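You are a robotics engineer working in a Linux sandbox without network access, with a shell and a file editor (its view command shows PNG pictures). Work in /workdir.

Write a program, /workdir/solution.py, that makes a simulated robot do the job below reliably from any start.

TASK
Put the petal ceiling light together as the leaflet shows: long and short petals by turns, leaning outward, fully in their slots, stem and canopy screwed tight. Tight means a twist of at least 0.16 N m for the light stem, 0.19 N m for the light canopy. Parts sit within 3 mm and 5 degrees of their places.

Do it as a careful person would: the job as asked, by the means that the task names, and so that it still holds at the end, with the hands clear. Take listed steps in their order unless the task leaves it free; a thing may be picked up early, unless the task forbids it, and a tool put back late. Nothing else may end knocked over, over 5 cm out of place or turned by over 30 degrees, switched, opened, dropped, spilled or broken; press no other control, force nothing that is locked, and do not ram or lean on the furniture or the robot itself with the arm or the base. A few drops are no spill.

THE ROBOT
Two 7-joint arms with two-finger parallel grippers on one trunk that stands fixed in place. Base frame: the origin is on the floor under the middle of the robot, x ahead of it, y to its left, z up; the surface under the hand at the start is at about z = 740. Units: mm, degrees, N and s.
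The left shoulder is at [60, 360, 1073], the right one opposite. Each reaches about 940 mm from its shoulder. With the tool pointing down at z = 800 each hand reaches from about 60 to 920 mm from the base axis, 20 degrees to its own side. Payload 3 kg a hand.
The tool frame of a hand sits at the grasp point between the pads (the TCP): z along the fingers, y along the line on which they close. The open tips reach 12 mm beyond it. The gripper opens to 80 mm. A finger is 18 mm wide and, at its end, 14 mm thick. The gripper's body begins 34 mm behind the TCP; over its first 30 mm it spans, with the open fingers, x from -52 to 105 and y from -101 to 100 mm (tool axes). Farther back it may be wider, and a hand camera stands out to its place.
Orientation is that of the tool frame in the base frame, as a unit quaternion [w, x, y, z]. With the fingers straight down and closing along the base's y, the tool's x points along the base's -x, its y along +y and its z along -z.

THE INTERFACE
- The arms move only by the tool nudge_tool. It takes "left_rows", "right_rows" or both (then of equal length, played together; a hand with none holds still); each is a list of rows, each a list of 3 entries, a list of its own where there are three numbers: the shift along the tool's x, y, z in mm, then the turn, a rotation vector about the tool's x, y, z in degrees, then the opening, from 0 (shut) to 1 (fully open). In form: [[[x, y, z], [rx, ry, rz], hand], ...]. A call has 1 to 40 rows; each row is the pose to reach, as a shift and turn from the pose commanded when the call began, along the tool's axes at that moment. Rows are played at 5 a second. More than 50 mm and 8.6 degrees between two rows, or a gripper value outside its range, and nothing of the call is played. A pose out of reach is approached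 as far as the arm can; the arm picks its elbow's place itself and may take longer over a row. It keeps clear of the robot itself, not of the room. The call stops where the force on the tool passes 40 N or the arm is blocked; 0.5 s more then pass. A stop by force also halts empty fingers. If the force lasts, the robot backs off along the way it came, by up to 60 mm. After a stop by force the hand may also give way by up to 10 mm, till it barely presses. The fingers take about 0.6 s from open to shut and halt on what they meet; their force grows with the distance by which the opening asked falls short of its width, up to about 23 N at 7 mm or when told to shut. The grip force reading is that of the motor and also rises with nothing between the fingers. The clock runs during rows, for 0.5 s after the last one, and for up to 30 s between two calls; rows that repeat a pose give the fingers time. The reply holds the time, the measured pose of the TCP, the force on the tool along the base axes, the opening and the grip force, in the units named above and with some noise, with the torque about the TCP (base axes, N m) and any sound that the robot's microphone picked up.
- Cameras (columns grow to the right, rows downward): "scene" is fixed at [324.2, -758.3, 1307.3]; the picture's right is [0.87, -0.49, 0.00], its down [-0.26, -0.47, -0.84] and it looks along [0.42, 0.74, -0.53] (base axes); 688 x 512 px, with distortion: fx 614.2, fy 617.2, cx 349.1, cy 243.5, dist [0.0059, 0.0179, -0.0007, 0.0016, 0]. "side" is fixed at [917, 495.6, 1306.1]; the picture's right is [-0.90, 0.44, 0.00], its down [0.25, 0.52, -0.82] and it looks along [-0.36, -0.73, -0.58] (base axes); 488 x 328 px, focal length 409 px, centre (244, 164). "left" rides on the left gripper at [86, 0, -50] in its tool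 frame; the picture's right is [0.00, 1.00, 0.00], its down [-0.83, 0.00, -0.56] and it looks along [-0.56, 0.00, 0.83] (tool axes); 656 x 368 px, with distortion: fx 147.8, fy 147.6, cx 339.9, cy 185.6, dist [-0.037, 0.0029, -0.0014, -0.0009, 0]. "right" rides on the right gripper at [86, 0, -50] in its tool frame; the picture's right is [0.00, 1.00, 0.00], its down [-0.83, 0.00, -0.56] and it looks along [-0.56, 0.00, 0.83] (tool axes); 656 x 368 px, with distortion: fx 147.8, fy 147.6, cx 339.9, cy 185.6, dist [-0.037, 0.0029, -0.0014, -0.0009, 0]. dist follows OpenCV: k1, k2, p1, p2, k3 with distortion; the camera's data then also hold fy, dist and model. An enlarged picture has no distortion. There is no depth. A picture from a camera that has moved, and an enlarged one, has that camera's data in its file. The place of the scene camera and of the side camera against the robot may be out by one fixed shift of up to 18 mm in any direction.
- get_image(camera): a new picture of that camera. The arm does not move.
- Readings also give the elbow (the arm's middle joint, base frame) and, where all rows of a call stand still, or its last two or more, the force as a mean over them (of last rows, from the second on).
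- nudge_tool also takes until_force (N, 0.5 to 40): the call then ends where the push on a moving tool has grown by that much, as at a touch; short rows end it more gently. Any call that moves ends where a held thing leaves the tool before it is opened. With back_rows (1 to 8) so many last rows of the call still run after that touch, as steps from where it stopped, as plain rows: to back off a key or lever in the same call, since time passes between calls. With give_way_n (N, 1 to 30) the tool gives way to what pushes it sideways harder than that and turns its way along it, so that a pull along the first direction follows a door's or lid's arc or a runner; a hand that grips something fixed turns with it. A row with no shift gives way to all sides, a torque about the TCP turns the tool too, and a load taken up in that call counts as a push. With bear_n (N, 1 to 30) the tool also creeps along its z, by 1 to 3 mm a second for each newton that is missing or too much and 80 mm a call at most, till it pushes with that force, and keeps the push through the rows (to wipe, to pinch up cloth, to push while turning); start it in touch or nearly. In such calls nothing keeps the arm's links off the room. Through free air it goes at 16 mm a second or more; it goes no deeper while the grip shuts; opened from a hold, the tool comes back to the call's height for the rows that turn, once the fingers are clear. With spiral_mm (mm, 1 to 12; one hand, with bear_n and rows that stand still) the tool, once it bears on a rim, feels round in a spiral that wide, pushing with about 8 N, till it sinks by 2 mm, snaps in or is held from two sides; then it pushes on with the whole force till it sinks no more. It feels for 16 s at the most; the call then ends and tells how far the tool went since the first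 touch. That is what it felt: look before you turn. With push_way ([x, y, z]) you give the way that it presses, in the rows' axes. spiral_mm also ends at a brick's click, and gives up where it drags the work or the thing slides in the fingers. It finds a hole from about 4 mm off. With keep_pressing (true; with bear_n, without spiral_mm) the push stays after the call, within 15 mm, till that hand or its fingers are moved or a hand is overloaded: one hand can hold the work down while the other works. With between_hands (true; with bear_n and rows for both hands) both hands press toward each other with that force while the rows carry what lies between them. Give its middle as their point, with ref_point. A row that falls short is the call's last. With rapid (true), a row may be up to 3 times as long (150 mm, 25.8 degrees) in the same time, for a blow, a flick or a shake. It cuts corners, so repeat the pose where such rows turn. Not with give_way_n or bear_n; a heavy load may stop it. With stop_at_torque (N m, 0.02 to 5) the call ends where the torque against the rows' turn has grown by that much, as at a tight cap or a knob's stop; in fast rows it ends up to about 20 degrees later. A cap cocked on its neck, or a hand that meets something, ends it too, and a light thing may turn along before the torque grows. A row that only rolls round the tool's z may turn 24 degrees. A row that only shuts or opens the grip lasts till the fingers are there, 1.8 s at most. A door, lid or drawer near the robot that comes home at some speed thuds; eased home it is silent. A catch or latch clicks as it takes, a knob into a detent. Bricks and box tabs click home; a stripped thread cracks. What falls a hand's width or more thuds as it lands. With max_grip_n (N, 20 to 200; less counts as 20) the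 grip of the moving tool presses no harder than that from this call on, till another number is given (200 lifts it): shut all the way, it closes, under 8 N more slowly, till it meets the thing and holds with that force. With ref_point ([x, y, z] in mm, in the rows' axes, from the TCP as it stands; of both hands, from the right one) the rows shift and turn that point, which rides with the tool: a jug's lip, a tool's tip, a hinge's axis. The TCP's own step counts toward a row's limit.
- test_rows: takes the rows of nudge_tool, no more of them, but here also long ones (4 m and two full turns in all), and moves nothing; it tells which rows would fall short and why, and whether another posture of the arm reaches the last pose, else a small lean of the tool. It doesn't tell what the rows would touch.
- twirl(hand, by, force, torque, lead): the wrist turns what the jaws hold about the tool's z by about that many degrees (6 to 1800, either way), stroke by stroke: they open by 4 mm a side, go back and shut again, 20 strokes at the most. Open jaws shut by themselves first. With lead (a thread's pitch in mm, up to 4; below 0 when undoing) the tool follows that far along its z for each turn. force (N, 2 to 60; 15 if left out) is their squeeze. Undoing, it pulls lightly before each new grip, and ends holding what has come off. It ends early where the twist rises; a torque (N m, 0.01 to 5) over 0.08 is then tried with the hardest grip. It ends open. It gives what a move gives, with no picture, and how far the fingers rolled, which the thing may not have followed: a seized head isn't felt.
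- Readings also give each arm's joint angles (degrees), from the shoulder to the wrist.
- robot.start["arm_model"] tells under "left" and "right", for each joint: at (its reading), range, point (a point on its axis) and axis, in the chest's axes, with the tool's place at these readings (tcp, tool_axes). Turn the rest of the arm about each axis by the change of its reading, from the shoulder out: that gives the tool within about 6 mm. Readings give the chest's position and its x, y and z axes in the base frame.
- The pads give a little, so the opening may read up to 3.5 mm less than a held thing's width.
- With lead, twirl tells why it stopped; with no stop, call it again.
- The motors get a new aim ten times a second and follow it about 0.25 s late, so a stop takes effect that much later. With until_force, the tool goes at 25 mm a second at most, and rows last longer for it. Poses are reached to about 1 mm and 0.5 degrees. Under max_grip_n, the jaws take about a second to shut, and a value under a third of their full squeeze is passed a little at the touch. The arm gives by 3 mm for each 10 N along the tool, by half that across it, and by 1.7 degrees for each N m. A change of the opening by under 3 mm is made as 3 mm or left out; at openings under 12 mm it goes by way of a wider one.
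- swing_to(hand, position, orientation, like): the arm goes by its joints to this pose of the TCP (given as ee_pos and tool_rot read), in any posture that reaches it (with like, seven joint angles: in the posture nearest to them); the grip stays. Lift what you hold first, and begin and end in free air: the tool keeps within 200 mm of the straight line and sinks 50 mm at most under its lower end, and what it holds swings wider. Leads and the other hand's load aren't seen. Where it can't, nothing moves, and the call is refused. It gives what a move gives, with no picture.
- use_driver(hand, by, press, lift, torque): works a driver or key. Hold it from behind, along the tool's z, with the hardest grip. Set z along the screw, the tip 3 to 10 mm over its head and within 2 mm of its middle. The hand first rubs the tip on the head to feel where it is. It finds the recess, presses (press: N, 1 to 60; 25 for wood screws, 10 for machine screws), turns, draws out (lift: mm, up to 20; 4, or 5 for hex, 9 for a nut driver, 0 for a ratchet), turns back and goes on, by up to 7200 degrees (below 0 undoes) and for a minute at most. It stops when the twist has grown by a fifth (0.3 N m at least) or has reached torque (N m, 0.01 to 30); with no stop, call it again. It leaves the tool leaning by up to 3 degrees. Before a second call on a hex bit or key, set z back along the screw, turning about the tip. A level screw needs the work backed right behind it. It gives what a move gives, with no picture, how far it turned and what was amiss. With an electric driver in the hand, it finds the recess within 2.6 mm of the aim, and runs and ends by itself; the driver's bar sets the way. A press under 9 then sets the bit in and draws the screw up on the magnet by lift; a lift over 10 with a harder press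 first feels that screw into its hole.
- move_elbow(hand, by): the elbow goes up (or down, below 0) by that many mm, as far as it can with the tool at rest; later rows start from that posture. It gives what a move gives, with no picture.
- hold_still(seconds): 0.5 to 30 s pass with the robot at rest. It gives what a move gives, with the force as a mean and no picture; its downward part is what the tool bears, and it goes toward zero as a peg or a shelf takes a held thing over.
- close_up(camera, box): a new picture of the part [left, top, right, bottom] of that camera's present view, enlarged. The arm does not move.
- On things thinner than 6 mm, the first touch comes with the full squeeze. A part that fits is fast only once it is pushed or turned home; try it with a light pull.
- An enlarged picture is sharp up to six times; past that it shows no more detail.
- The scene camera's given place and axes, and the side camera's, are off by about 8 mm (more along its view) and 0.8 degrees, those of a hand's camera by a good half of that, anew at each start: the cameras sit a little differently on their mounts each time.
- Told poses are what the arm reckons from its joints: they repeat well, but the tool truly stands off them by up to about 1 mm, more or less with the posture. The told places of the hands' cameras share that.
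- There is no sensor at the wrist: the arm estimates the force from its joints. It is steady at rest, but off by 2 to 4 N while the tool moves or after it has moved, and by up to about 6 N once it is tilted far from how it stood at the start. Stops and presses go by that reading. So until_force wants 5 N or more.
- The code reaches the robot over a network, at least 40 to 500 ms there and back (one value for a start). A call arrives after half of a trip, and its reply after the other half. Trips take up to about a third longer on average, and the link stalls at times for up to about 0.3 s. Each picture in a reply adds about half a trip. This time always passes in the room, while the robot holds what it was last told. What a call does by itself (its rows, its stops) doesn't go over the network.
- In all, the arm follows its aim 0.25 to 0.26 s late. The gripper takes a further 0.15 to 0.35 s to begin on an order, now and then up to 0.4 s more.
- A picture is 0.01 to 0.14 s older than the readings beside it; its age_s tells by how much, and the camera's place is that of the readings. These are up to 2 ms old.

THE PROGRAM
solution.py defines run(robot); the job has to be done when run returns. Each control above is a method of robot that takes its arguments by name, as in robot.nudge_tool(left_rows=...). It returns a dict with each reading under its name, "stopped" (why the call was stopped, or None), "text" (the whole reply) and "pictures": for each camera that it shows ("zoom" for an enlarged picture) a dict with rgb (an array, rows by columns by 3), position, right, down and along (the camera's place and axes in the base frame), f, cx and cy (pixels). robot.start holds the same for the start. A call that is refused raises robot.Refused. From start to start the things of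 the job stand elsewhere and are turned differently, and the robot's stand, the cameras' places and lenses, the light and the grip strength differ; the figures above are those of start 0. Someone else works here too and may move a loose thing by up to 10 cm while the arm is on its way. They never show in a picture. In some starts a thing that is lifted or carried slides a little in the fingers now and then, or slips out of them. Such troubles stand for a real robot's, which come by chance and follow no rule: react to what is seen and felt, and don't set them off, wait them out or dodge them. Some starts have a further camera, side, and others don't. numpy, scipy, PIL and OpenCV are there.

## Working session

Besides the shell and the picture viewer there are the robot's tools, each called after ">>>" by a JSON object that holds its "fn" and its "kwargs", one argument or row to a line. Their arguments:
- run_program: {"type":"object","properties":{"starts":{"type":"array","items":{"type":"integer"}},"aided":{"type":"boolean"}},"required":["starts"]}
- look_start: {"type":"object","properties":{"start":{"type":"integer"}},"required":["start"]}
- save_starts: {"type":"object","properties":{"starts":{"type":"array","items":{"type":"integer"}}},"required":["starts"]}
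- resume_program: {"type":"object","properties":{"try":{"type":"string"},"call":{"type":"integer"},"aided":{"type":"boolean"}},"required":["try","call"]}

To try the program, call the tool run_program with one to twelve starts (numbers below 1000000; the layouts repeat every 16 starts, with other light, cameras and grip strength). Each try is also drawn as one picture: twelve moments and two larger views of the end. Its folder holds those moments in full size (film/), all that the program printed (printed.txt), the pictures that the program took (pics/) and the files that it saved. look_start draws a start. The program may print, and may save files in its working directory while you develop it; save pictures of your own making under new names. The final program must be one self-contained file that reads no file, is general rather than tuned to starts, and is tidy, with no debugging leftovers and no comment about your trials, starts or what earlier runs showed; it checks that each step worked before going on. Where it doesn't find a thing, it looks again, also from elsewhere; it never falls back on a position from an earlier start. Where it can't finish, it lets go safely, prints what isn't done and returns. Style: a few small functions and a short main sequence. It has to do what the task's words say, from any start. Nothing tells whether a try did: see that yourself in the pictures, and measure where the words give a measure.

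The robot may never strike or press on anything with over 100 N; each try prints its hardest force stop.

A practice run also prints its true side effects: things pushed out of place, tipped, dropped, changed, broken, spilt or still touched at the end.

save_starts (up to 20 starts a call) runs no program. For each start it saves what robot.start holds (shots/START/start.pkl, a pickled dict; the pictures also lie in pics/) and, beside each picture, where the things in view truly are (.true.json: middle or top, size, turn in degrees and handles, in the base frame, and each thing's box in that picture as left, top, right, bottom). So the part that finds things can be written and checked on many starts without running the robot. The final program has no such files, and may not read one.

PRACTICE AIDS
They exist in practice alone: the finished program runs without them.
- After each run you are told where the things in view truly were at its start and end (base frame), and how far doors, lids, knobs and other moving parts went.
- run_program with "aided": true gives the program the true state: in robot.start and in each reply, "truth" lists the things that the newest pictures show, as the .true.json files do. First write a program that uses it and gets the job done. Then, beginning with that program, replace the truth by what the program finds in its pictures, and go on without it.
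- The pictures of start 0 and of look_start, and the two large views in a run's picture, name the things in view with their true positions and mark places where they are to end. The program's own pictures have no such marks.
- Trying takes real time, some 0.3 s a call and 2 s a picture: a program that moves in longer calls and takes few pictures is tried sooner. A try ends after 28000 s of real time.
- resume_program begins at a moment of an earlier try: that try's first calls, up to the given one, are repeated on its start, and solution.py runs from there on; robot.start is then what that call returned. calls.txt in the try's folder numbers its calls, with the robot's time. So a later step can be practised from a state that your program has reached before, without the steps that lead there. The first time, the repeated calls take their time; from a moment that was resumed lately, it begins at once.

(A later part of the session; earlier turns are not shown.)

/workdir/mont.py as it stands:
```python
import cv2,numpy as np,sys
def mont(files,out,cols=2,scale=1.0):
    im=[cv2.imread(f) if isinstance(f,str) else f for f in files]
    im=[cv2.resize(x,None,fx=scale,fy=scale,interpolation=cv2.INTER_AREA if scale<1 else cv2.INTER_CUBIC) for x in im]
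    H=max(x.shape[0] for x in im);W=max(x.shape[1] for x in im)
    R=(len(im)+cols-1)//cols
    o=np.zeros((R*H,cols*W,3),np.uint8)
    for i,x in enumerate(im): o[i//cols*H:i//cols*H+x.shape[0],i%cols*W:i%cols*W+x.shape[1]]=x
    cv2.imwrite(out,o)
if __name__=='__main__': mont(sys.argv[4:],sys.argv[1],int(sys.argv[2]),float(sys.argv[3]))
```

View /workdir/v/a.png

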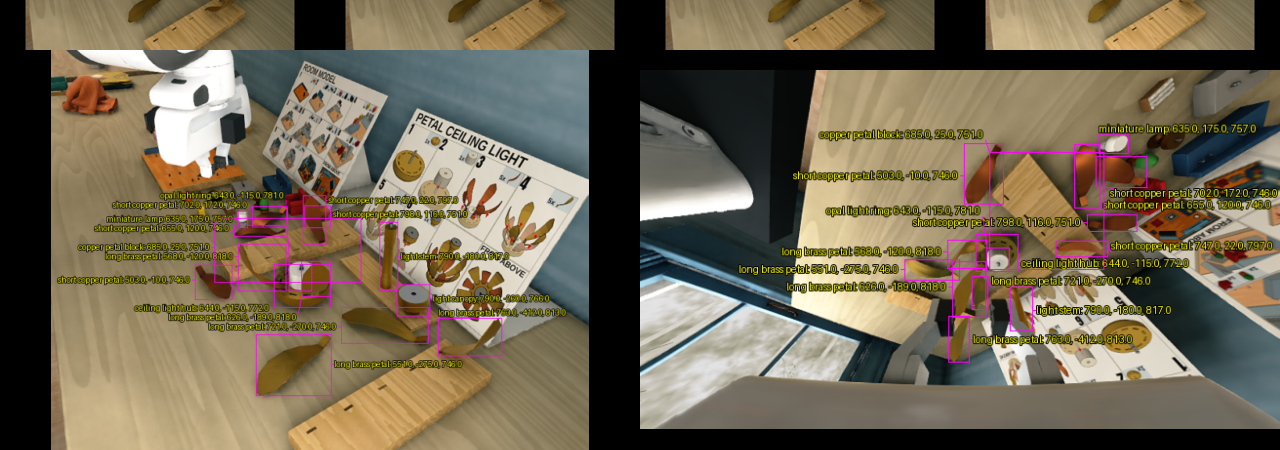

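```bash
cd /workdir; ls -la . src dev runs; cat b.sh
```

```text
.:
total 84
drwxr-xr-x 10 agent agent  4096 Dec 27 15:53 .
drwxr-xr-x 22 root  root   4096 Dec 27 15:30 ..
-rwxr-xr-x  1 agent agent    85 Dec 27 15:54 b.sh
drwxr-xr-x  2 agent agent  4096 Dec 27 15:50 data
drwxr-xr-x  2 agent agent  4096 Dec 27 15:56 dev
-rw-r--r--  1 agent agent   593 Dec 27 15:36 mont.py
drwxr-xr-x  2 agent agent  4096 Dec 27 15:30 pics
drwxr-xr-x 22 agent agent  4096 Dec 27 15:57 runs
drwxr-xr-x 18 agent agent  4096 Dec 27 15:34 shots
-rw-r--r--  1 agent agent 25593 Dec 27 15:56 solution.py
drwxr-xr-x  2 agent agent  4096 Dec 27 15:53 src
drwxr-xr-x  3 agent agent  4096 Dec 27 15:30 start0
-rw-r--r--  1 agent agent   706 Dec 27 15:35 tr.py
drwxr-xr-x  2 agent agent  4096 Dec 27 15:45 v

dev:
total 68
drwxr-xr-x  2 agent agent 4096 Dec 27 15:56 .
drwxr-xr-x 10 agent agent 4096 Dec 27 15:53 ..
-rw-r--r--  1 agent agent 1186 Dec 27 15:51 c1.py
-rw-r--r--  1 agent agent  264 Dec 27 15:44 cal0.npy
-rw-r--r--  1 agent agent  650 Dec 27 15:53 d.py
-rw-r--r--  1 agent agent 1444 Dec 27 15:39 e1.py
-rw-r--r--  1 agent agent 1254 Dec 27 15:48 e2.py
-rw-r--r--  1 agent agent 3171 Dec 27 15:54 e3.py
-rw-r--r--  1 agent agent 1529 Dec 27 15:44 g1.py
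-rw-r--r--  1 agent agent 3634 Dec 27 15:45 g2.py
-rw-r--r--  1 agent agent 1806 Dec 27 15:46 g3.py
-rw-r--r--  1 agent agent 2019 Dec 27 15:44 geo.py
-rw-r--r--  1 agent agent 3509 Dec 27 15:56 lib0.py
-rw-r--r--  1 agent agent 1968 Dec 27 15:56 lib1.py
-rw-r--r--  1 agent agent  376 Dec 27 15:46 long.npy
-rw-r--r--  1 agent agent  376 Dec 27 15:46 short.npy
-rw-r--r--  1 agent agent  578 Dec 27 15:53 t1.py

runs:
total 88
drwxr-xr-x 22 agent agent 4096 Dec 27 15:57 .
drwxr-xr-x 10 agent agent 4096 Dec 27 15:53 ..
drwxr-xr-x  4 agent agent 4096 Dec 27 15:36 002_start0
drwxr-xr-x  4 agent agent 4096 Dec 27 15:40 003_start0
drwxr-xr-x  4 agent agent 4096 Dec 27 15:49 004_start16
drwxr-xr-x  4 agent agent 4096 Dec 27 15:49 004_start17
drwxr-xr-x  4 agent agent 4096 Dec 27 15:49 004_start18
drwxr-xr-x  4 agent agent 4096 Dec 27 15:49 004_start19
drwxr-xr-x  4 agent agent 4096 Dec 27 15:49 004_start20
drwxr-xr-x  4 agent agent 4096 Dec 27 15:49 004_start21
drwxr-xr-x  4 agent agent 4096 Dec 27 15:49 004_start22
drwxr-xr-x  4 agent agent 4096 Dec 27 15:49 004_start23
drwxr-xr-x  4 agent agent 4096 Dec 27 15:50 005_start24
drwxr-xr-x  4 agent agent 4096 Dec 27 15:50 005_start25
drwxr-xr-x  4 agent agent 4096 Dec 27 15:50 005_start26
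drwxr-xr-x  4 agent agent 4096 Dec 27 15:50 005_start27
drwxr-xr-x  4 agent agent 4096 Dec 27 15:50 005_start28
drwxr-xr-x  4 agent agent 4096 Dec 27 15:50 005_start29
drwxr-xr-x  4 agent agent 4096 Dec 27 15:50 005_start30
drwxr-xr-x  4 agent agent 4096 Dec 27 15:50 005_start31
drwxr-xr-x  4 agent agent 4096 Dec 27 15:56 006_start0
drwxr-xr-x  4 agent agent 4096 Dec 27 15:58 007_start0

src:
total 32
drwxr-xr-x  2 agent agent 4096 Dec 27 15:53 .
drwxr-xr-x 10 agent agent 4096 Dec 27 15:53 ..
-rw-r--r--  1 agent agent 2141 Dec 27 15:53 00_head.py
-rw-r--r--  1 agent agent 5317 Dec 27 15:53 05_shapes.py
-rw-r--r--  1 agent agent 9487 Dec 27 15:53 10_vision.py
#!/bin/bash
cat src/0*.py src/10*.py dev/lib0.py dev/lib1.py dev/$1.py > solution.py
```

```bash
cd /workdir; cat src/00_head.py src/05_shapes.py src/10_vision.py
```

```text
"""Put the petal ceiling light together: ring, short petals, long petals, stem, canopy.

The parts are found by fitting their shapes to the outlines in the hand cameras' pictures.
Poses are 4 x 4 matrices in the base frame; lengths are in mm and angles in degrees.
"""
import copy
import itertools

import cv2
import numpy as np
from scipy import ndimage
from scipy.spatial import cKDTree
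from scipy.spatial.transform import Rotation

TABLE = 740.0
HANDS = ("right", "left")
UP = np.array([0.0, 0.0, 1.0])


class Trouble(Exception):
    """A step did not work out."""


# ---------------------------------------------------------------- geometry

def pose(place=(0, 0, 0), axes=None):
    out = np.eye(4)
    out[:3, 3] = place
    if axes is not None:
        out[:3, :3] = axes
    return out


def shift(x=0.0, y=0.0, z=0.0):
    return pose((x, y, z))


def turn(x=0.0, y=0.0, z=0.0):
    """The pose that turns by a rotation vector."""
    return pose(axes=cv2.Rodrigues(np.radians([x, y, z], dtype=float))[0])


def twist(of):
    """Shift and rotation vector of a pose."""
    return np.r_[of[:3, 3], Rotation.from_matrix(of[:3, :3]).as_rotvec(degrees=True)]


def untwist(six):
    return shift(*six[:3]) @ turn(*six[3:6])


def inverse(of):
    return np.linalg.inv(of)


def moved(by, points):
    return np.asarray(points) @ np.swapaxes(by[..., :3, :3], -1, -2) + (
        by[:3, 3] if by.ndim == 2 else by[..., None, :3, 3])


def length(vectors):
    return np.linalg.norm(vectors, axis=-1)


def unit(vectors):
    vectors = np.asarray(vectors, float)
    return vectors / (length(vectors)[..., None] + 1e-12)


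def tool_pose(place, along, closing):
    """The tool at a place, fingers along one direction, closing as near as may be along another."""
    z = unit(along)
    x = unit(np.cross(closing, z))
    return pose(place, np.c_[x, np.cross(z, x), z])


def downward(yaw=0.0, pitch=0.0):
    """Fingers down; with yaw 0 the camera looks ahead, and pitch swings the fingers that way."""
    return turn(z=yaw) @ turn(y=180 - pitch)


def ramp(value, zero, one):
    return np.clip((value - zero) / (one - zero), 0, 1)


# ---------------------------------------------------------------- shapes of the things

class Shape:
    """A body lofted through cross sections, with points along its edges and on its skin.

    `marks` are closed lines on upward faces (slots, holes, rims) that show in pictures too.
    """

    def __init__(self, name, colour, sections, marks=(), spacing=2.5):
        self.name, self.colour = name, colour
        self.sections = np.array(sections, float)
        rings, corners = self.sections.shape[:2]
        self.vertices = self.sections.reshape(-1, 3)
        self.middle = (self.vertices.min(0) + self.vertices.max(0)) / 2
        self.radius = length(self.vertices - self.middle).max()
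        index = np.arange(rings * corners).reshape(rings, corners)
        beside = np.roll(index, -1, 1)
        quads = np.stack([index[:-1], beside[:-1], beside[1:], index[1:]], -1).reshape(-1, 4)
        self.faces = list(quads) + [index[0, ::-1], index[-1]]
        self.edges = self._edge_points(spacing)
        self.marks = self._mark_points(marks, spacing)
        self.skin = np.vstack([polygon_points(self.vertices[face], 3.0) for face in self.faces])
        self.skin = thinned(self.skin, 2.5)

    def _edge_points(self, spacing):
        """Rows of: point, direction, and the normals of the two faces that meet there."""
        normals = {}
        for face in self.faces:
            corners = self.vertices[face]
            normal = unit(np.cross(corners, np.roll(corners, -1, 0)).sum(0))
            for ends in zip(face, np.roll(face, -1)):
                normals.setdefault(tuple(sorted(ends)), []).append(normal)
        return np.array([[point, unit(self.vertices[b] - self.vertices[a]), *pair]
                         for (a, b), pair in normals.items()
                         for point in line_points(self.vertices[a], self.vertices[b], spacing)])

    @staticmethod
    def _mark_points(marks, spacing):
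        return np.array([[point, unit(b - a)] for line in marks
                         for a, b in zip(line, np.roll(line, -1, 0))
                         for point in line_points(a, b, spacing)]).reshape(-1, 2, 3)


def line_points(a, b, spacing):
    count = max(1, round(length(b - a) / spacing))
    return a + np.outer((np.arange(count) + 0.5) / count, b - a)


def polygon_points(corners, spacing):
    """Points all over a convex polygon."""
    middle = corners.mean(0)
    steps = int(length(corners - middle).max() / spacing) + 1
    rings = [middle + (corners - middle) * (k + 1) / steps for k in range(steps)]
    return np.vstack([corners] + [line_points(a, b, spacing) for ring in rings[::-1]
                                  for a, b in zip(ring, np.roll(ring, -1, 0))])


def thinned(points, cell):
    _, first = np.unique(np.floor(points / cell).astype(int), axis=0, return_index=True)
    return points[first]


def circle(radius, height, corners=36):
    angle = np.arange(corners) * 2 * np.pi / corners
    return np.c_[radius * np.cos(angle), radius * np.sin(angle), np.full(corners, height)]


def oblong(thick, wide, height=0.0):
    return np.array([[u * thick / 2, v * wide / 2, height]
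                     for u, v in ((1, -1), (1, 1), (-1, 1), (-1, -1))])


def round_shape(name, colour, outline, marks=()):
    return Shape(name, colour, [circle(r, z) for r, z in outline], marks)


def petal_shape(name, colour, blade):
    """Origin at the root of the tab, z up along the tab, x the way the blade leans.

    `blade` lists x, z and width where its facets meet.
    """
    spine = np.array([(0, 0, TAB_WIDTH)] + blade, float)
    slope = np.degrees(np.arctan2(*np.diff(spine[:, :2], axis=0).T))
    slope = np.r_[(slope[:-1] + slope[1:]) / 2, slope[-1]]
    sections = [oblong(1.7, 11, -TAB_LENGTH), oblong(3, TAB_WIDTH, 1.5 - TAB_LENGTH),
                oblong(3, TAB_WIDTH)]
    sections += [moved(shift(x, 0, z) @ turn(y=lean), oblong(1.0, width))
                 for (x, z, width), lean in zip(blade, slope)]
    shape = Shape(name, colour, sections)
    shape.spine = np.vstack([(0, -TAB_LENGTH, TAB_WIDTH), spine])
    return shape


TAB_WIDTH, TAB_LENGTH = 13.0, 20.3
HUB_TOP, POST_TOP, RING_HEIGHT, STEM_HEIGHT, CANOPY_HEIGHT = 26.0, 64.0, 30.0, 138.0, 36.0
SLOTS = [turn(z=36 * k) @ shift(40, 0, HUB_TOP) for k in range(10)]

SHORT = petal_shape("short petal", "copper", [
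    (5.3, 5.06, 20.16), (19.66, 15.83, 26.3), (33.83, 30.7, 34.37), (43.82, 49.94, 39.25),
    (47.32, 67.85, 34.27), (48.23, 83.92, 6.5)])
LONG = petal_shape("long petal", "brass", [
    (6.57, 7.1, 19.06), (27.5, 23.25, 32.06), (47.32, 44.1, 41.94), (61.11, 71.0, 48.0),
    (65.91, 95.8, 42.05), (67.02, 118.0, 7.5)])
HUB = round_shape("hub", "brass", [(52, 8), (52, HUB_TOP)],
                  [moved(slot, oblong(3.5, 13.6)) for slot in SLOTS] + [circle(52, HUB_TOP)])
POST = round_shape("post", "brass", [(4, HUB_TOP), (4, POST_TOP)])
RING = round_shape("ring", "white", [(24, 0), (24, RING_HEIGHT)],
                   [circle(4.5, RING_HEIGHT, 16), circle(24, RING_HEIGHT)])
STEM = round_shape("stem", "brass", [(11, 0), (11, 20), (10, 20.5), (10, 101.5), (11, 102), (11, 130)])
CANOPY = round_shape("canopy", "brass", [(17, 0), (17, 12), (28, 16), (28, CANOPY_HEIGHT)],
                     [circle(26, CANOPY_HEIGHT), circle(4, CANOPY_HEIGHT, 16)])


# ---------------------------------------------------------------- pictures and outline fitting

class Camera:
    """What is learnt about a camera: its offset from the told place and the table's colour in it."""

    def __init__(self, name):
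        self.name = name
        self.offset = np.eye(4)
        self.table_colour = np.array([0.11, 0.28])


class View:
    """One undistorted picture."""

    def __init__(self, camera, picture):
        self.camera, self.rgb = camera, picture["rgb"]
        self.told = told_pose(picture)
        self.focal = picture["f"]
        self.centre = np.array([picture["cx"], picture["cy"]]) - 0.5
        self.open = np.ones(self.rgb.shape[:2], np.uint8)
        self.tone = cv2.GaussianBlur(np.sqrt(self.rgb.astype(np.float32)), (0, 0), 0.6)
        self.maps = {}

    @property
    def pose(self):
        return self.told @ self.camera.offset

    def project(self, points):
        seen = moved(inverse(self.pose), points)
        return seen[..., :2] / np.maximum(seen[..., 2:], 1e-3) * self.focal + self.centre

    def at(self, image, pixels, outside=0):
        """The values of an image at the nearest pixels."""
        height, width = image.shape[:2]
        u, v = np.moveaxis(np.rint(np.clip(pixels, -1, 1e4)).astype(np.int32), -1, 0)
        values = image[np.clip(v, 0, height - 1), np.clip(u, 0, width - 1)]
        values[(u < 0) | (v < 0) | (u >= width) | (v >= height)] = outside
        return values

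    def shows(self, points):
        return self.at(self.open, self.project(points)) > 0

    def silhouette(self, shape, where):
        mask = np.zeros_like(self.open)
        corners = moved(where, shape.vertices)
        if moved(inverse(self.pose), corners)[:, 2].min() > 5:
            pixels = np.rint(self.project(corners) * 8).astype(np.int32)
            for face in shape.faces:
                cv2.fillConvexPoly(mask, pixels[face], 1, shift=3)
        return mask

    def without(self, things, rim=2):
        """This view with the given (shape, pose) pairs blanked out."""
        out = copy.copy(self)
        for shape, where in things:
            out.open = out.open & ~grown(self.silhouette(shape, where), rim)
        return out

    def seen_from(self, frame):
        out = copy.copy(self)
        out.told = inverse(frame) @ self.told
        return out

    def chroma(self):
        """Log red/green, log green/blue and log green."""
        logs = np.log(cv2.GaussianBlur(self.rgb.astype(np.float32), (0, 0), 0.7) + 3)
        return np.dstack([logs[..., 0] - logs[..., 1], logs[..., 1] - logs[..., 2], logs[..., 1]])

    def colour(self, name):
        """How much each pixel looks like a material, from 0 to 1."""
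        if name not in self.maps:
            red, yellow, light = np.moveaxis(self.chroma() - np.r_[self.camera.table_colour, 0], -1, 0)
            self.maps[name] = COLOURS[name](red, yellow, light).astype(np.float32)
        return self.maps[name]


COLOURS = {
    "brass": lambda r, y, l: ramp(y - 0.5 * r, 0.36, 0.52) * ramp(r - 0.2 * y, 0.24, 0.14),
    "copper": lambda r, y, l: ramp(r, 0.2, 0.32) * ramp(r - 0.62 * y, 0.04, 0.16) * ramp(y - 0.3 * r, -0.15, -0.03),
    "wood": lambda r, y, l: ramp(r, 0.04, 0.08) * ramp(r, 0.3, 0.22) * ramp(y, 0.06, 0.13) * ramp(y, 0.62, 0.5),
    "white": lambda r, y, l: ramp(y, -0.1, -0.18) * ramp(abs(r + 0.07), 0.16, 0.1) * ramp(l, 3.9, 4.3),
    "table": lambda r, y, l: ramp(r, 0.08, 0.04) * ramp(r, -0.15, -0.09) * ramp(y, -0.16, -0.1) * ramp(y, 0.36, 0.26),
}


def told_pose(picture):
    axes = np.array([picture["right"], picture["down"], picture["along"]]).T
    return pose(picture["position"], Rotation.from_matrix(axes).as_matrix())


def grown(mask, pixels):
    return cv2.dilate(mask, np.ones((2 * pixels + 1,) * 2, np.uint8))


def outline(view, shape, where):
    """Points of the shape that should show as edges.

    Gives them with their outward normals across the line of sight, and which are on the silhouette.
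    """
    eye = moved(inverse(where), view.pose[:3, 3])
    points, along, one, other = np.swapaxes(shape.edges, 0, 1)
    rim = ((points - eye) * one).sum(1) * ((points - eye) * other).sum(1) < 0
    points, normals = points[rim], unit(np.cross(along[rim], points[rim] - eye))
    normals *= np.sign((normals * (one + other)[rim]).sum(1))[:, None]
    just_outside = points + normals * (2.2 * length(points - eye) / view.focal)[:, None]
    rim = view.at(view.silhouette(shape, where), view.project(moved(where, just_outside))) == 0
    marks, along = np.swapaxes(shape.marks[shape.marks[:, 0, 2] < eye[2]], 0, 1)
    points = moved(where, np.vstack([points[rim], marks]))
    normals = np.vstack([normals[rim], unit(np.cross(along, marks - eye))]) @ where[:3, :3].T
    on_rim = np.arange(len(points)) < rim.sum()
    shown = view.shows(points)
    return points[shown], normals[shown], on_rim[shown]


def find_edges(view, shape, where, reach):
    """Search across the outline for the picture's edges.

    Gives points, normals, the way to the edge in mm, the edge's strength (0 to 1) and mm per pixel.
    """
    points, normals, on_rim = outline(view, shape, where)
    if len(points) == 0:
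        return points, normals, np.zeros(0), np.zeros(0), np.zeros(0)
    pixels = view.project(points)
    across = view.project(points + 0.1 * normals) - pixels
    pixel_size = 0.1 / length(across)
    across = unit(across)
    half = int(np.clip(reach / np.median(pixel_size), 2, 40) * 2)
    steps = np.arange(-half - 4, half + 5) * 0.5
    lines = pixels[:, None] + across[:, None] * steps[:, None]
    sideways = (across[:, ::-1] * [1, -1])[:, None]

    def profile(image):
        return sum(cv2.remap(image, (lines + k * sideways).astype(np.float32), None, cv2.INTER_LINEAR,
                             borderMode=cv2.BORDER_REPLICATE) for k in (-1, 0, 1)) / 3

    tone, material = profile(view.tone), profile(view.colour(shape.colour))
    contrast = length(tone[:, 6:-2] - tone[:, 2:-6])
    likely = (0.1 + 0.9 * material[:, :-8]) * (1 - 0.7 * material[:, 8:])
    likely[~on_rim] = 1
    likely *= view.at(view.open, lines[:, 4:-4])
    peak = contrast >= ndimage.maximum_filter1d(contrast, 3, axis=1)
    peak[:, [0, -1]] = False
    score = np.tanh(contrast / 1.5) * likely * peak
    best = np.clip((score * (1 - 0.5 * (steps[4:-4] * 2 / half) ** 2)).argmax(1), 1, 2 * half - 1)
    rows = np.arange(len(best))
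    before, top, after = (contrast[rows, best + k] for k in (-1, 0, 1))
    between = np.clip(0.5 * (after - before) / (2 * top - before - after + 1e-6), -0.5, 0.5)
    way = (steps[best + 4] + 0.5 * between) * pixel_size
    return points, normals, way, ramp(score[rows, best], 0.08, 0.4), pixel_size


def motion_rows(points, normals, frame):
    """How far each point moves along its normal for each small shift and turn of a frame."""
    points, normals = moved(inverse(frame), points), normals @ frame[:3, :3]
    return np.c_[normals, np.radians(np.cross(points, normals))]


def robust_step(rows, way, weight, noise, reach, so_far, leeway):
    """Least squares that ignores stray edges and keeps within about `leeway` of the first guess."""
    stiffness = 1 / np.square(leeway)
    step = np.zeros(len(leeway))
    for width in reach * np.array([1, 0.6, 0.4, 0.25, 0.25]):
        trust = weight / noise ** 2 / (1 + ((rows @ step - way) / np.maximum(width, noise)) ** 2) ** 2
        step = np.linalg.solve((rows.T * trust) @ rows + np.diag(stiffness),
                               (rows.T * trust) @ way - stiffness * so_far)
    return step


FREE = (20, 20, 20, 20, 20, 20)
UPRIGHT = (20, 20, 1, 0.001, 0.001, 20)


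def fit(shape, guess, views, reaches=(4, 2, 1, 0.6), leeway=FREE, about=None):
    """Move the shape till its outline lies on the pictures' edges.

    Gives its pose and the share of its outline that does. `leeway` holds in the frame `about`.
    """
    about = shift(*shape.middle) if about is None else about
    where, support = guess, 0.0
    for reach in reaches:
        found = [find_edges(view, shape, where, reach) for view in views]
        if sum(len(edges[0]) for edges in found) < 20:
            return guess, 0.0
        points, normals, way, strength, pixel_size = map(np.concatenate, zip(*found))
        rows = motion_rows(points, normals, where @ about)
        so_far = twist(inverse(guess @ about) @ where @ about)
        step = robust_step(rows, way, strength, 0.1 + pixel_size, reach, so_far, leeway)
        where = where @ about @ untwist(step) @ inverse(about)
        support = np.mean(strength * (abs(rows @ step - way) < 0.25 + 0.9 * pixel_size))
    return where, support


def calibrate(camera, hub, views):
    """Learn the camera's offset from views of the hub from several sides; gives the hub's pose."""
    first, leeway = hub, UPRIGHT + (4, 4, 4, 0.5, 0.5, 0.5)
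    for reach in (7, 7, 5, 4, 3, 2, 1, 0.6, 0.6):
        found = [find_edges(view, HUB, hub, reach) for view in views]
        rows = np.vstack([np.c_[motion_rows(*edges[:2], hub), -motion_rows(*edges[:2], view.pose)]
                          for view, edges in zip(views, found)])
        _, _, way, strength, pixel_size = map(np.concatenate, zip(*found))
        so_far = np.r_[twist(inverse(first) @ hub), twist(camera.offset)]
        step = robust_step(rows, way, strength / 30, 0.1 + pixel_size, reach, so_far, leeway)
        hub, camera.offset = hub @ untwist(step[:6]), camera.offset @ untwist(step[6:])
    return hub
```

```bash
cd /workdir; cat dev/lib0.py dev/lib1.py dev/e3.py dev/d.py tr.py
```

```text
import time, pickle, numpy as np, cv2
from scipy.spatial.transform import Rotation as Rot
def rv(v): return Rot.from_rotvec(np.radians(v)).as_matrix()
def T(p=(0,0,0),R=None):
    M=np.eye(4); M[:3,3]=p
    if R is not None: M[:3,:3]=R
    return M
def inv(M): return T(-M[:3,:3].T@M[:3,3],M[:3,:3].T)
DOWN=np.diag([-1.,1,-1])
def down(yaw=0,pitch=0,roll=0): return rv([0,0,yaw])@rv([0,-pitch,0])@rv([roll,0,0])@DOWN
MOUNT=T([86,0,-50],np.array([[0,1,0],[-0.8275,0,-0.5614],[-0.5614,0,0.8275]]).T)
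def cam_T(p): return T(p['position'],np.array([p['right'],p['down'],p['along']]).T)
class Rig:
    def __init__(s,robot):
        s.robot=robot; s.r=robot.start; s.open={h:min(1,s.r[h+'_finger_gap']/79.9) for h in('left','right')}; s.log=[]; s.truth=s.r.get('truth')
    def call(s,name,**k):
        r=getattr(s.robot,name)(**k)
        if 'left_ee_pos' in r: s.r=r
        if r.get('truth'): s.truth=r['truth']
        return r
    def pose(s,h):
        q=s.r[h+'_tool_rot']; return T(s.r[h+'_ee_pos'],Rot.from_quat([*q[1:],q[0]]).as_matrix())
    def rows(s,h,goal,step=40,turn=7.5,opening=None):
        D=inv(s.pose(h))@goal; w=np.degrees(Rot.from_matrix(D[:3,:3]).as_rotvec())
        n=int(max(1,np.ceil(np.linalg.norm(D[:3,3])/step),np.ceil(np.linalg.norm(w)/turn)))
        o=s.open[h] if opening is None else opening; s.open[h]=o
        return [[(D[:3,3]*i/n).tolist(),(w*i/n).tolist(),o] for i in range(1,n+1)]
    def move(s,h,goal,step=40,turn=7.5,opening=None,**k):
        rows=s.rows(h,goal,step,turn,opening)
        while len(rows)>39:
            s.call('nudge_tool',**{h+'_rows':rows[:39]},**k); rows=s.rows(h,goal,step,turn,opening)
        r=s.call('nudge_tool',**{h+'_rows':rows+rows[-1:]},**k)
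        e=inv(s.pose(h))@goal
        if np.linalg.norm(e[:3,3])>3 and not r['stopped']: print('short',h,e[:3,3].round(1))
        return r
    def grip(s,h,o,**k):
        s.open[h]=o; return s.call('nudge_tool',**{h+'_rows':[[[0,0,0],[0,0,0],o]]*3},**k)
    def zoom(s,cam,target,half,tag=''):
        p0=s.robot.start['pictures'][cam]
        if cam in('left','right'): C=s.pose(cam)@MOUNT
        else: C=cam_T(p0)
        x=(inv(C)@[*target,1])[:3]; H,W=p0['rgb'].shape[:2]
        c=x[:2]/x[2]; r2=c@c; d=p0.get('dist',[0]*5)
        u=c*(1+d[0]*r2+d[1]*r2*r2)*p0['f']+[p0['cx'],p0['cy']]; hh=half/x[2]*p0['f']
        hw=hh*W/H
        box=[max(0,u[0]-hw),max(0,u[1]-hh),min(W,u[0]+hw),min(H,u[1]+hh)]
        return s.box(cam,box,tag)
    def box(s,cam,box,tag=''):
        r=s.call('close_up',camera=cam,box=[int(round(b)) for b in box]); p=dict(r['pictures']['zoom'],cam=cam,tag=tag,box=box,tools={h:s.pose(h) for h in('left','right')},gaps={h:s.r[h+'_finger_gap'] for h in('left','right')},joints={h:s.r[h+'_joint angles'] for h in('left','right')},truth=r.get('truth'))
        s.log.append(p); return p
    def image(s,cam,tag=''):
        r=s.call('get_image',camera=cam); p=dict(r['pictures'][cam],cam=cam,tag=tag,tools={h:s.pose(h) for h in('left','right')},gaps={h:s.r[h+'_finger_gap'] for h in('left','right')},truth=r.get('truth')); s.log.append(p); return p
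    def look(s,h,target,dist,yaw,pitch,roll=0):
        R=down(yaw,pitch,roll); C=T((0,0,0),R)@MOUNT
        return s.move(h,T(np.array(target)-C[:3,2]*dist-C[:3,3],R))
    def save(s): pickle.dump(s.log,open('log.pkl','wb'))
def thing(truth,name,near=None):
    c=[t for t in truth if name in t['name']]
    return min(c,key=lambda t:np.linalg.norm(np.array(t['centre'][:2])-near)) if near is not None else c[0]
np.set_printoptions(precision=2,suppress=True,linewidth=160)
CAM={n:Camera(n) for n in('left','right','scene')}
FINGER=Shape("finger","white",[oblong(24,30,-36)+[0,0,0],oblong(20,15,-10),oblong(20,15,12.5)])
def vw(g,h,target,half,tag=''):
    p=g.zoom(h,target,half,tag); v=View(CAM[h],p)
    if h!='scene':
        gap=g.r[h+'_finger_gap']; v=v.without([(FINGER,g.pose(h)@shift(0,s*(gap/2+7),0)) for s in(-1,1)])
    return v
NP=[0]
def show(view,things,name):
    sc=1; im=view.rgb[...,::-1].copy(); m=view.open==0; im[m]=im[m]*.8+[30,0,30]
    for s,w in things:
        for u in view.project(outline(view,s,w)[0]): cv2.circle(im,tuple((u*16).astype(int)),8,(255,255,0),-1,cv2.LINE_AA,4)
    NP[0]+=1; cv2.imwrite(f'o{NP[0]:02d}_{name}.png',im)
def calib(g,h,H0):
    hub=H0[:3,3]+[0,0,26]; base=np.degrees(np.arctan2(hub[1]-(360 if h=='left' else -360),hub[0]-60)); V=[]
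    for yaw,pitch,d in[(0,15,290),(-70,0,290),(0,-10,270),(70,0,290)]:
        g.look(h,hub,d,base*.7+yaw,pitch); V.append(vw(g,h,hub,62))
    return calibrate(CAM[h],H0,V)
def locate(g,h,shape,P,leeway,half,views=((0,0,230),(40,0,230),(-30,0,230))):
    c=moved(P,shape.middle); V=[]
    for yaw,pitch,d in views: g.look(h,c,d,yaw,pitch); V.append(vw(g,h,c,half))
    P2,s=fit(shape,P,V,(8,5,3,2,1,.6),leeway); print(shape.name,twist(inverse(P)@P2),s); show(V[0],[(shape,P2)],shape.name); return P2
def st(g,h,tag=''):
    r=g.r; print(tag,'t',r['time'],r[h+'_ee_pos'],'F',r[h+'_contact_force'],'T',r[h+'_torque'],'gap',r[h+'_finger_gap'],r[h+'_grip_force'],extra(r))
def extra(r): return (' | '.join(l for l in r['text'].split('\n') if not l.startswith(('time','left_','right_','chest','left joints','right joints'))))[:150]
def exact(g,h,goal,**k):
    g.move(h,goal,**k); g.move(h,goal,**k)
def tipgrasp(shape,depth,side):
    a,b=shape.spine[-2],shape.spine[-1]; d=unit([b[0]-a[0],0,b[1]-a[1]]); n=np.array([d[2],0,-d[0]])
    return tool_pose(np.array([b[0],0,b[1]])-d*depth,-d,n*side)
def run(robot):
    g=Rig(robot); h='right'
    try:
        g.move('left',T([400,450,1100],down()))
        H=calib(g,h,shift(644,-115,740)@turn(z=76)); print(twist(H),twist(CAM[h].offset))
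        P=locate(g,h,RING,shift(482,-194,740),UPRIGHT,45,((0,0,200),(40,0,200)))
        G=shift(*P[:3,3]+[0,0,22])@downward(0)
        g.move(h,shift(z=60)@G); exact(g,h,G); g.grip(h,0); st(g,h,'ring grip')
        g.move(h,shift(z=90)@G); st(g,h,'lifted'); held=inverse(G)@P
        v=vw(g,h,moved(g.pose(h)@held,RING.middle),45); P2,s=fit(RING,g.pose(h)@held,[v],leeway=(3,3,3,3,3,.001)); print('ring in hand',twist(inverse(g.pose(h)@held)@P2),s); show(v,[(RING,P2)],'ringheld')
        goal=lambda z: shift(*H[:3,3]+[0,0,z])@inverse(held)
        g.move(h,goal(90)); exact(g,h,goal(68)); st(g,h)
        for z in(62,58,50,40,30,26,24): g.move(h,goal(z),step=3,until_force=8); st(g,h,f'z{z}')
        g.grip(h,.8); st(g,h,'open'); g.move(h,goal(150)); show(vw(g,'scene',H[:3,3]+[0,0,40],70),[],'ringon')
        for k,c in enumerate(([579,-434,813],[702,-419,813])):
            R=turn(z=-83)@turn(y=3); P=shift(*c)@R@shift(*-LONG.middle)
            g.move(h,T([500,-400,1000],down()))
            P=locate(g,h,LONG,P,FREE,85,((0,0,280),(-40,0,280),(-75,10,280))); print('petal',P[:3,3],np.degrees(np.arccos(P[2,2])))
            G=P@tipgrasp(LONG,9,-1); g.move(h,shift(z=60)@G,opening=.3); exact(g,h,G); st(g,h,'at tip'); g.grip(h,0); st(g,h,'grip')
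            held=inverse(g.pose(h))@P; G=g.pose(h)
            for z in(4,10,25,60): g.move(h,shift(*P[:3,2]*z)@G,step=4); st(g,h,f'lift{z}')
            g.move(h,shift(z=140)@G)
            slot=min((H@s for s in SLOTS),key=lambda s:length(s[:3,0]-([0,-1,0] if k==0 else [-1,0,0])))
            goal=lambda z: slot@shift(z=z+TAB_LENGTH)@inverse(held)
            g.move(h,shift(-100,-100,0)@goal(110))
            v=vw(g,h,moved(g.pose(h)@held,LONG.middle),85); P2,s=fit(LONG,g.pose(h)@held,[v],(4,2,1,.6,.6)); print('in hand',twist(inverse(g.pose(h)@held)@P2),s); show(v,[(LONG,P2)],'held'); held=inverse(g.pose(h))@P2
            print('tip in tool',twist(held@tipgrasp(LONG,9,-1)))
            g.move(h,goal(60)); exact(g,h,goal(12))
            v=vw(g,h,H[:3,3]+[0,0,30],60); v=v.without([(LONG,g.pose(h)@held),(RING,H@shift(z=26))]); H2,s=fit(HUB,H,[v],leeway=UPRIGHT); print('hub',twist(inverse(H)@H2),s); show(v,[(HUB,H2)],'hub')
            slot=H2@inverse(H)@slot; H=H2
            exact(g,h,goal(2)); st(g,h,'above'); show(vw(g,h,slot[:3,3],22),[(LONG,g.pose(h)@held),(HUB,H)],'above'); print(twist(inverse(slot)@g.pose(h)@held))
            for z in(-1,-3,-6,-9,-12,-14,-16,-18,-20,-22):
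                g.move(h,goal(z),step=2,until_force=15); st(g,h,f'z{z}'); print('    ',twist(inverse(slot)@g.pose(h)@held))
                if g.r['stopped']: break
            show(vw(g,h,slot[:3,3],22),[(LONG,g.pose(h)@held),(HUB,H)],'in')
            g.grip(h,.3); st(g,h,'open'); G=g.pose(h); g.move(h,shift(z=60)@G)
            P2=locate(g,h,LONG,G@held,FREE,85,((0,0,290),(50,0,290),(-50,0,290))); print('in slot',twist(inverse(slot)@P2))
        show(vw(g,'scene',H[:3,3]+[0,0,70],100),[],'end')
    finally: g.save()
import sys,glob,pickle,time; sys.path.insert(0,'/workdir')
for _f in sorted(glob.glob('/workdir/src/*.py')): exec(compile(open(_f).read(),_f,'exec'))
from mont import mont
np.set_printoptions(precision=2,suppress=True,linewidth=160)
def show(view,things,sc=1,crop=None):
    im=cv2.resize(view.rgb[...,::-1],None,fx=sc,fy=sc,interpolation=cv2.INTER_CUBIC)
    m=cv2.resize(view.open,None,fx=sc,fy=sc,interpolation=cv2.INTER_NEAREST)==0; im[m]=im[m]*.6+[60,0,60]
    for s,w in things:
        for u in view.project(outline(view,s,w)[0]): cv2.circle(im,tuple(((u+.5)*sc*16-8).astype(int)),8 if sc<2 else 12,(255,255,0),-1,cv2.LINE_AA,4)
    return im
import json,glob,pickle
def truth(s):
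    out={}
    for f in sorted(glob.glob(f'shots/{s}/pics/*.true.json')):
        for t in json.load(open(f))['things']:
            out[(t['name'],tuple(t['centre']))]=t
    return sorted(out.values(),key=lambda t:t['name'])
if __name__=='__main__':
  for s in range(16):
    d=pickle.load(open(f'shots/{s}/start.pkl','rb'))
    print('==',s,d['left_ee_pos'],d['right_ee_pos'],d['chest position'],list(d['pictures']))
    print('; '.join(f"{t['name'].split()[0][:2]}{t['name'].split()[-1][:3]} {' '.join(str(int(c)) for c in t['centre'])} y{int(t['yaw'])} t{t['tilt']}" for t in truth(s) if 'mini' not in t['name'] and any(w in t['name'] for w in('petal','light'))))
```

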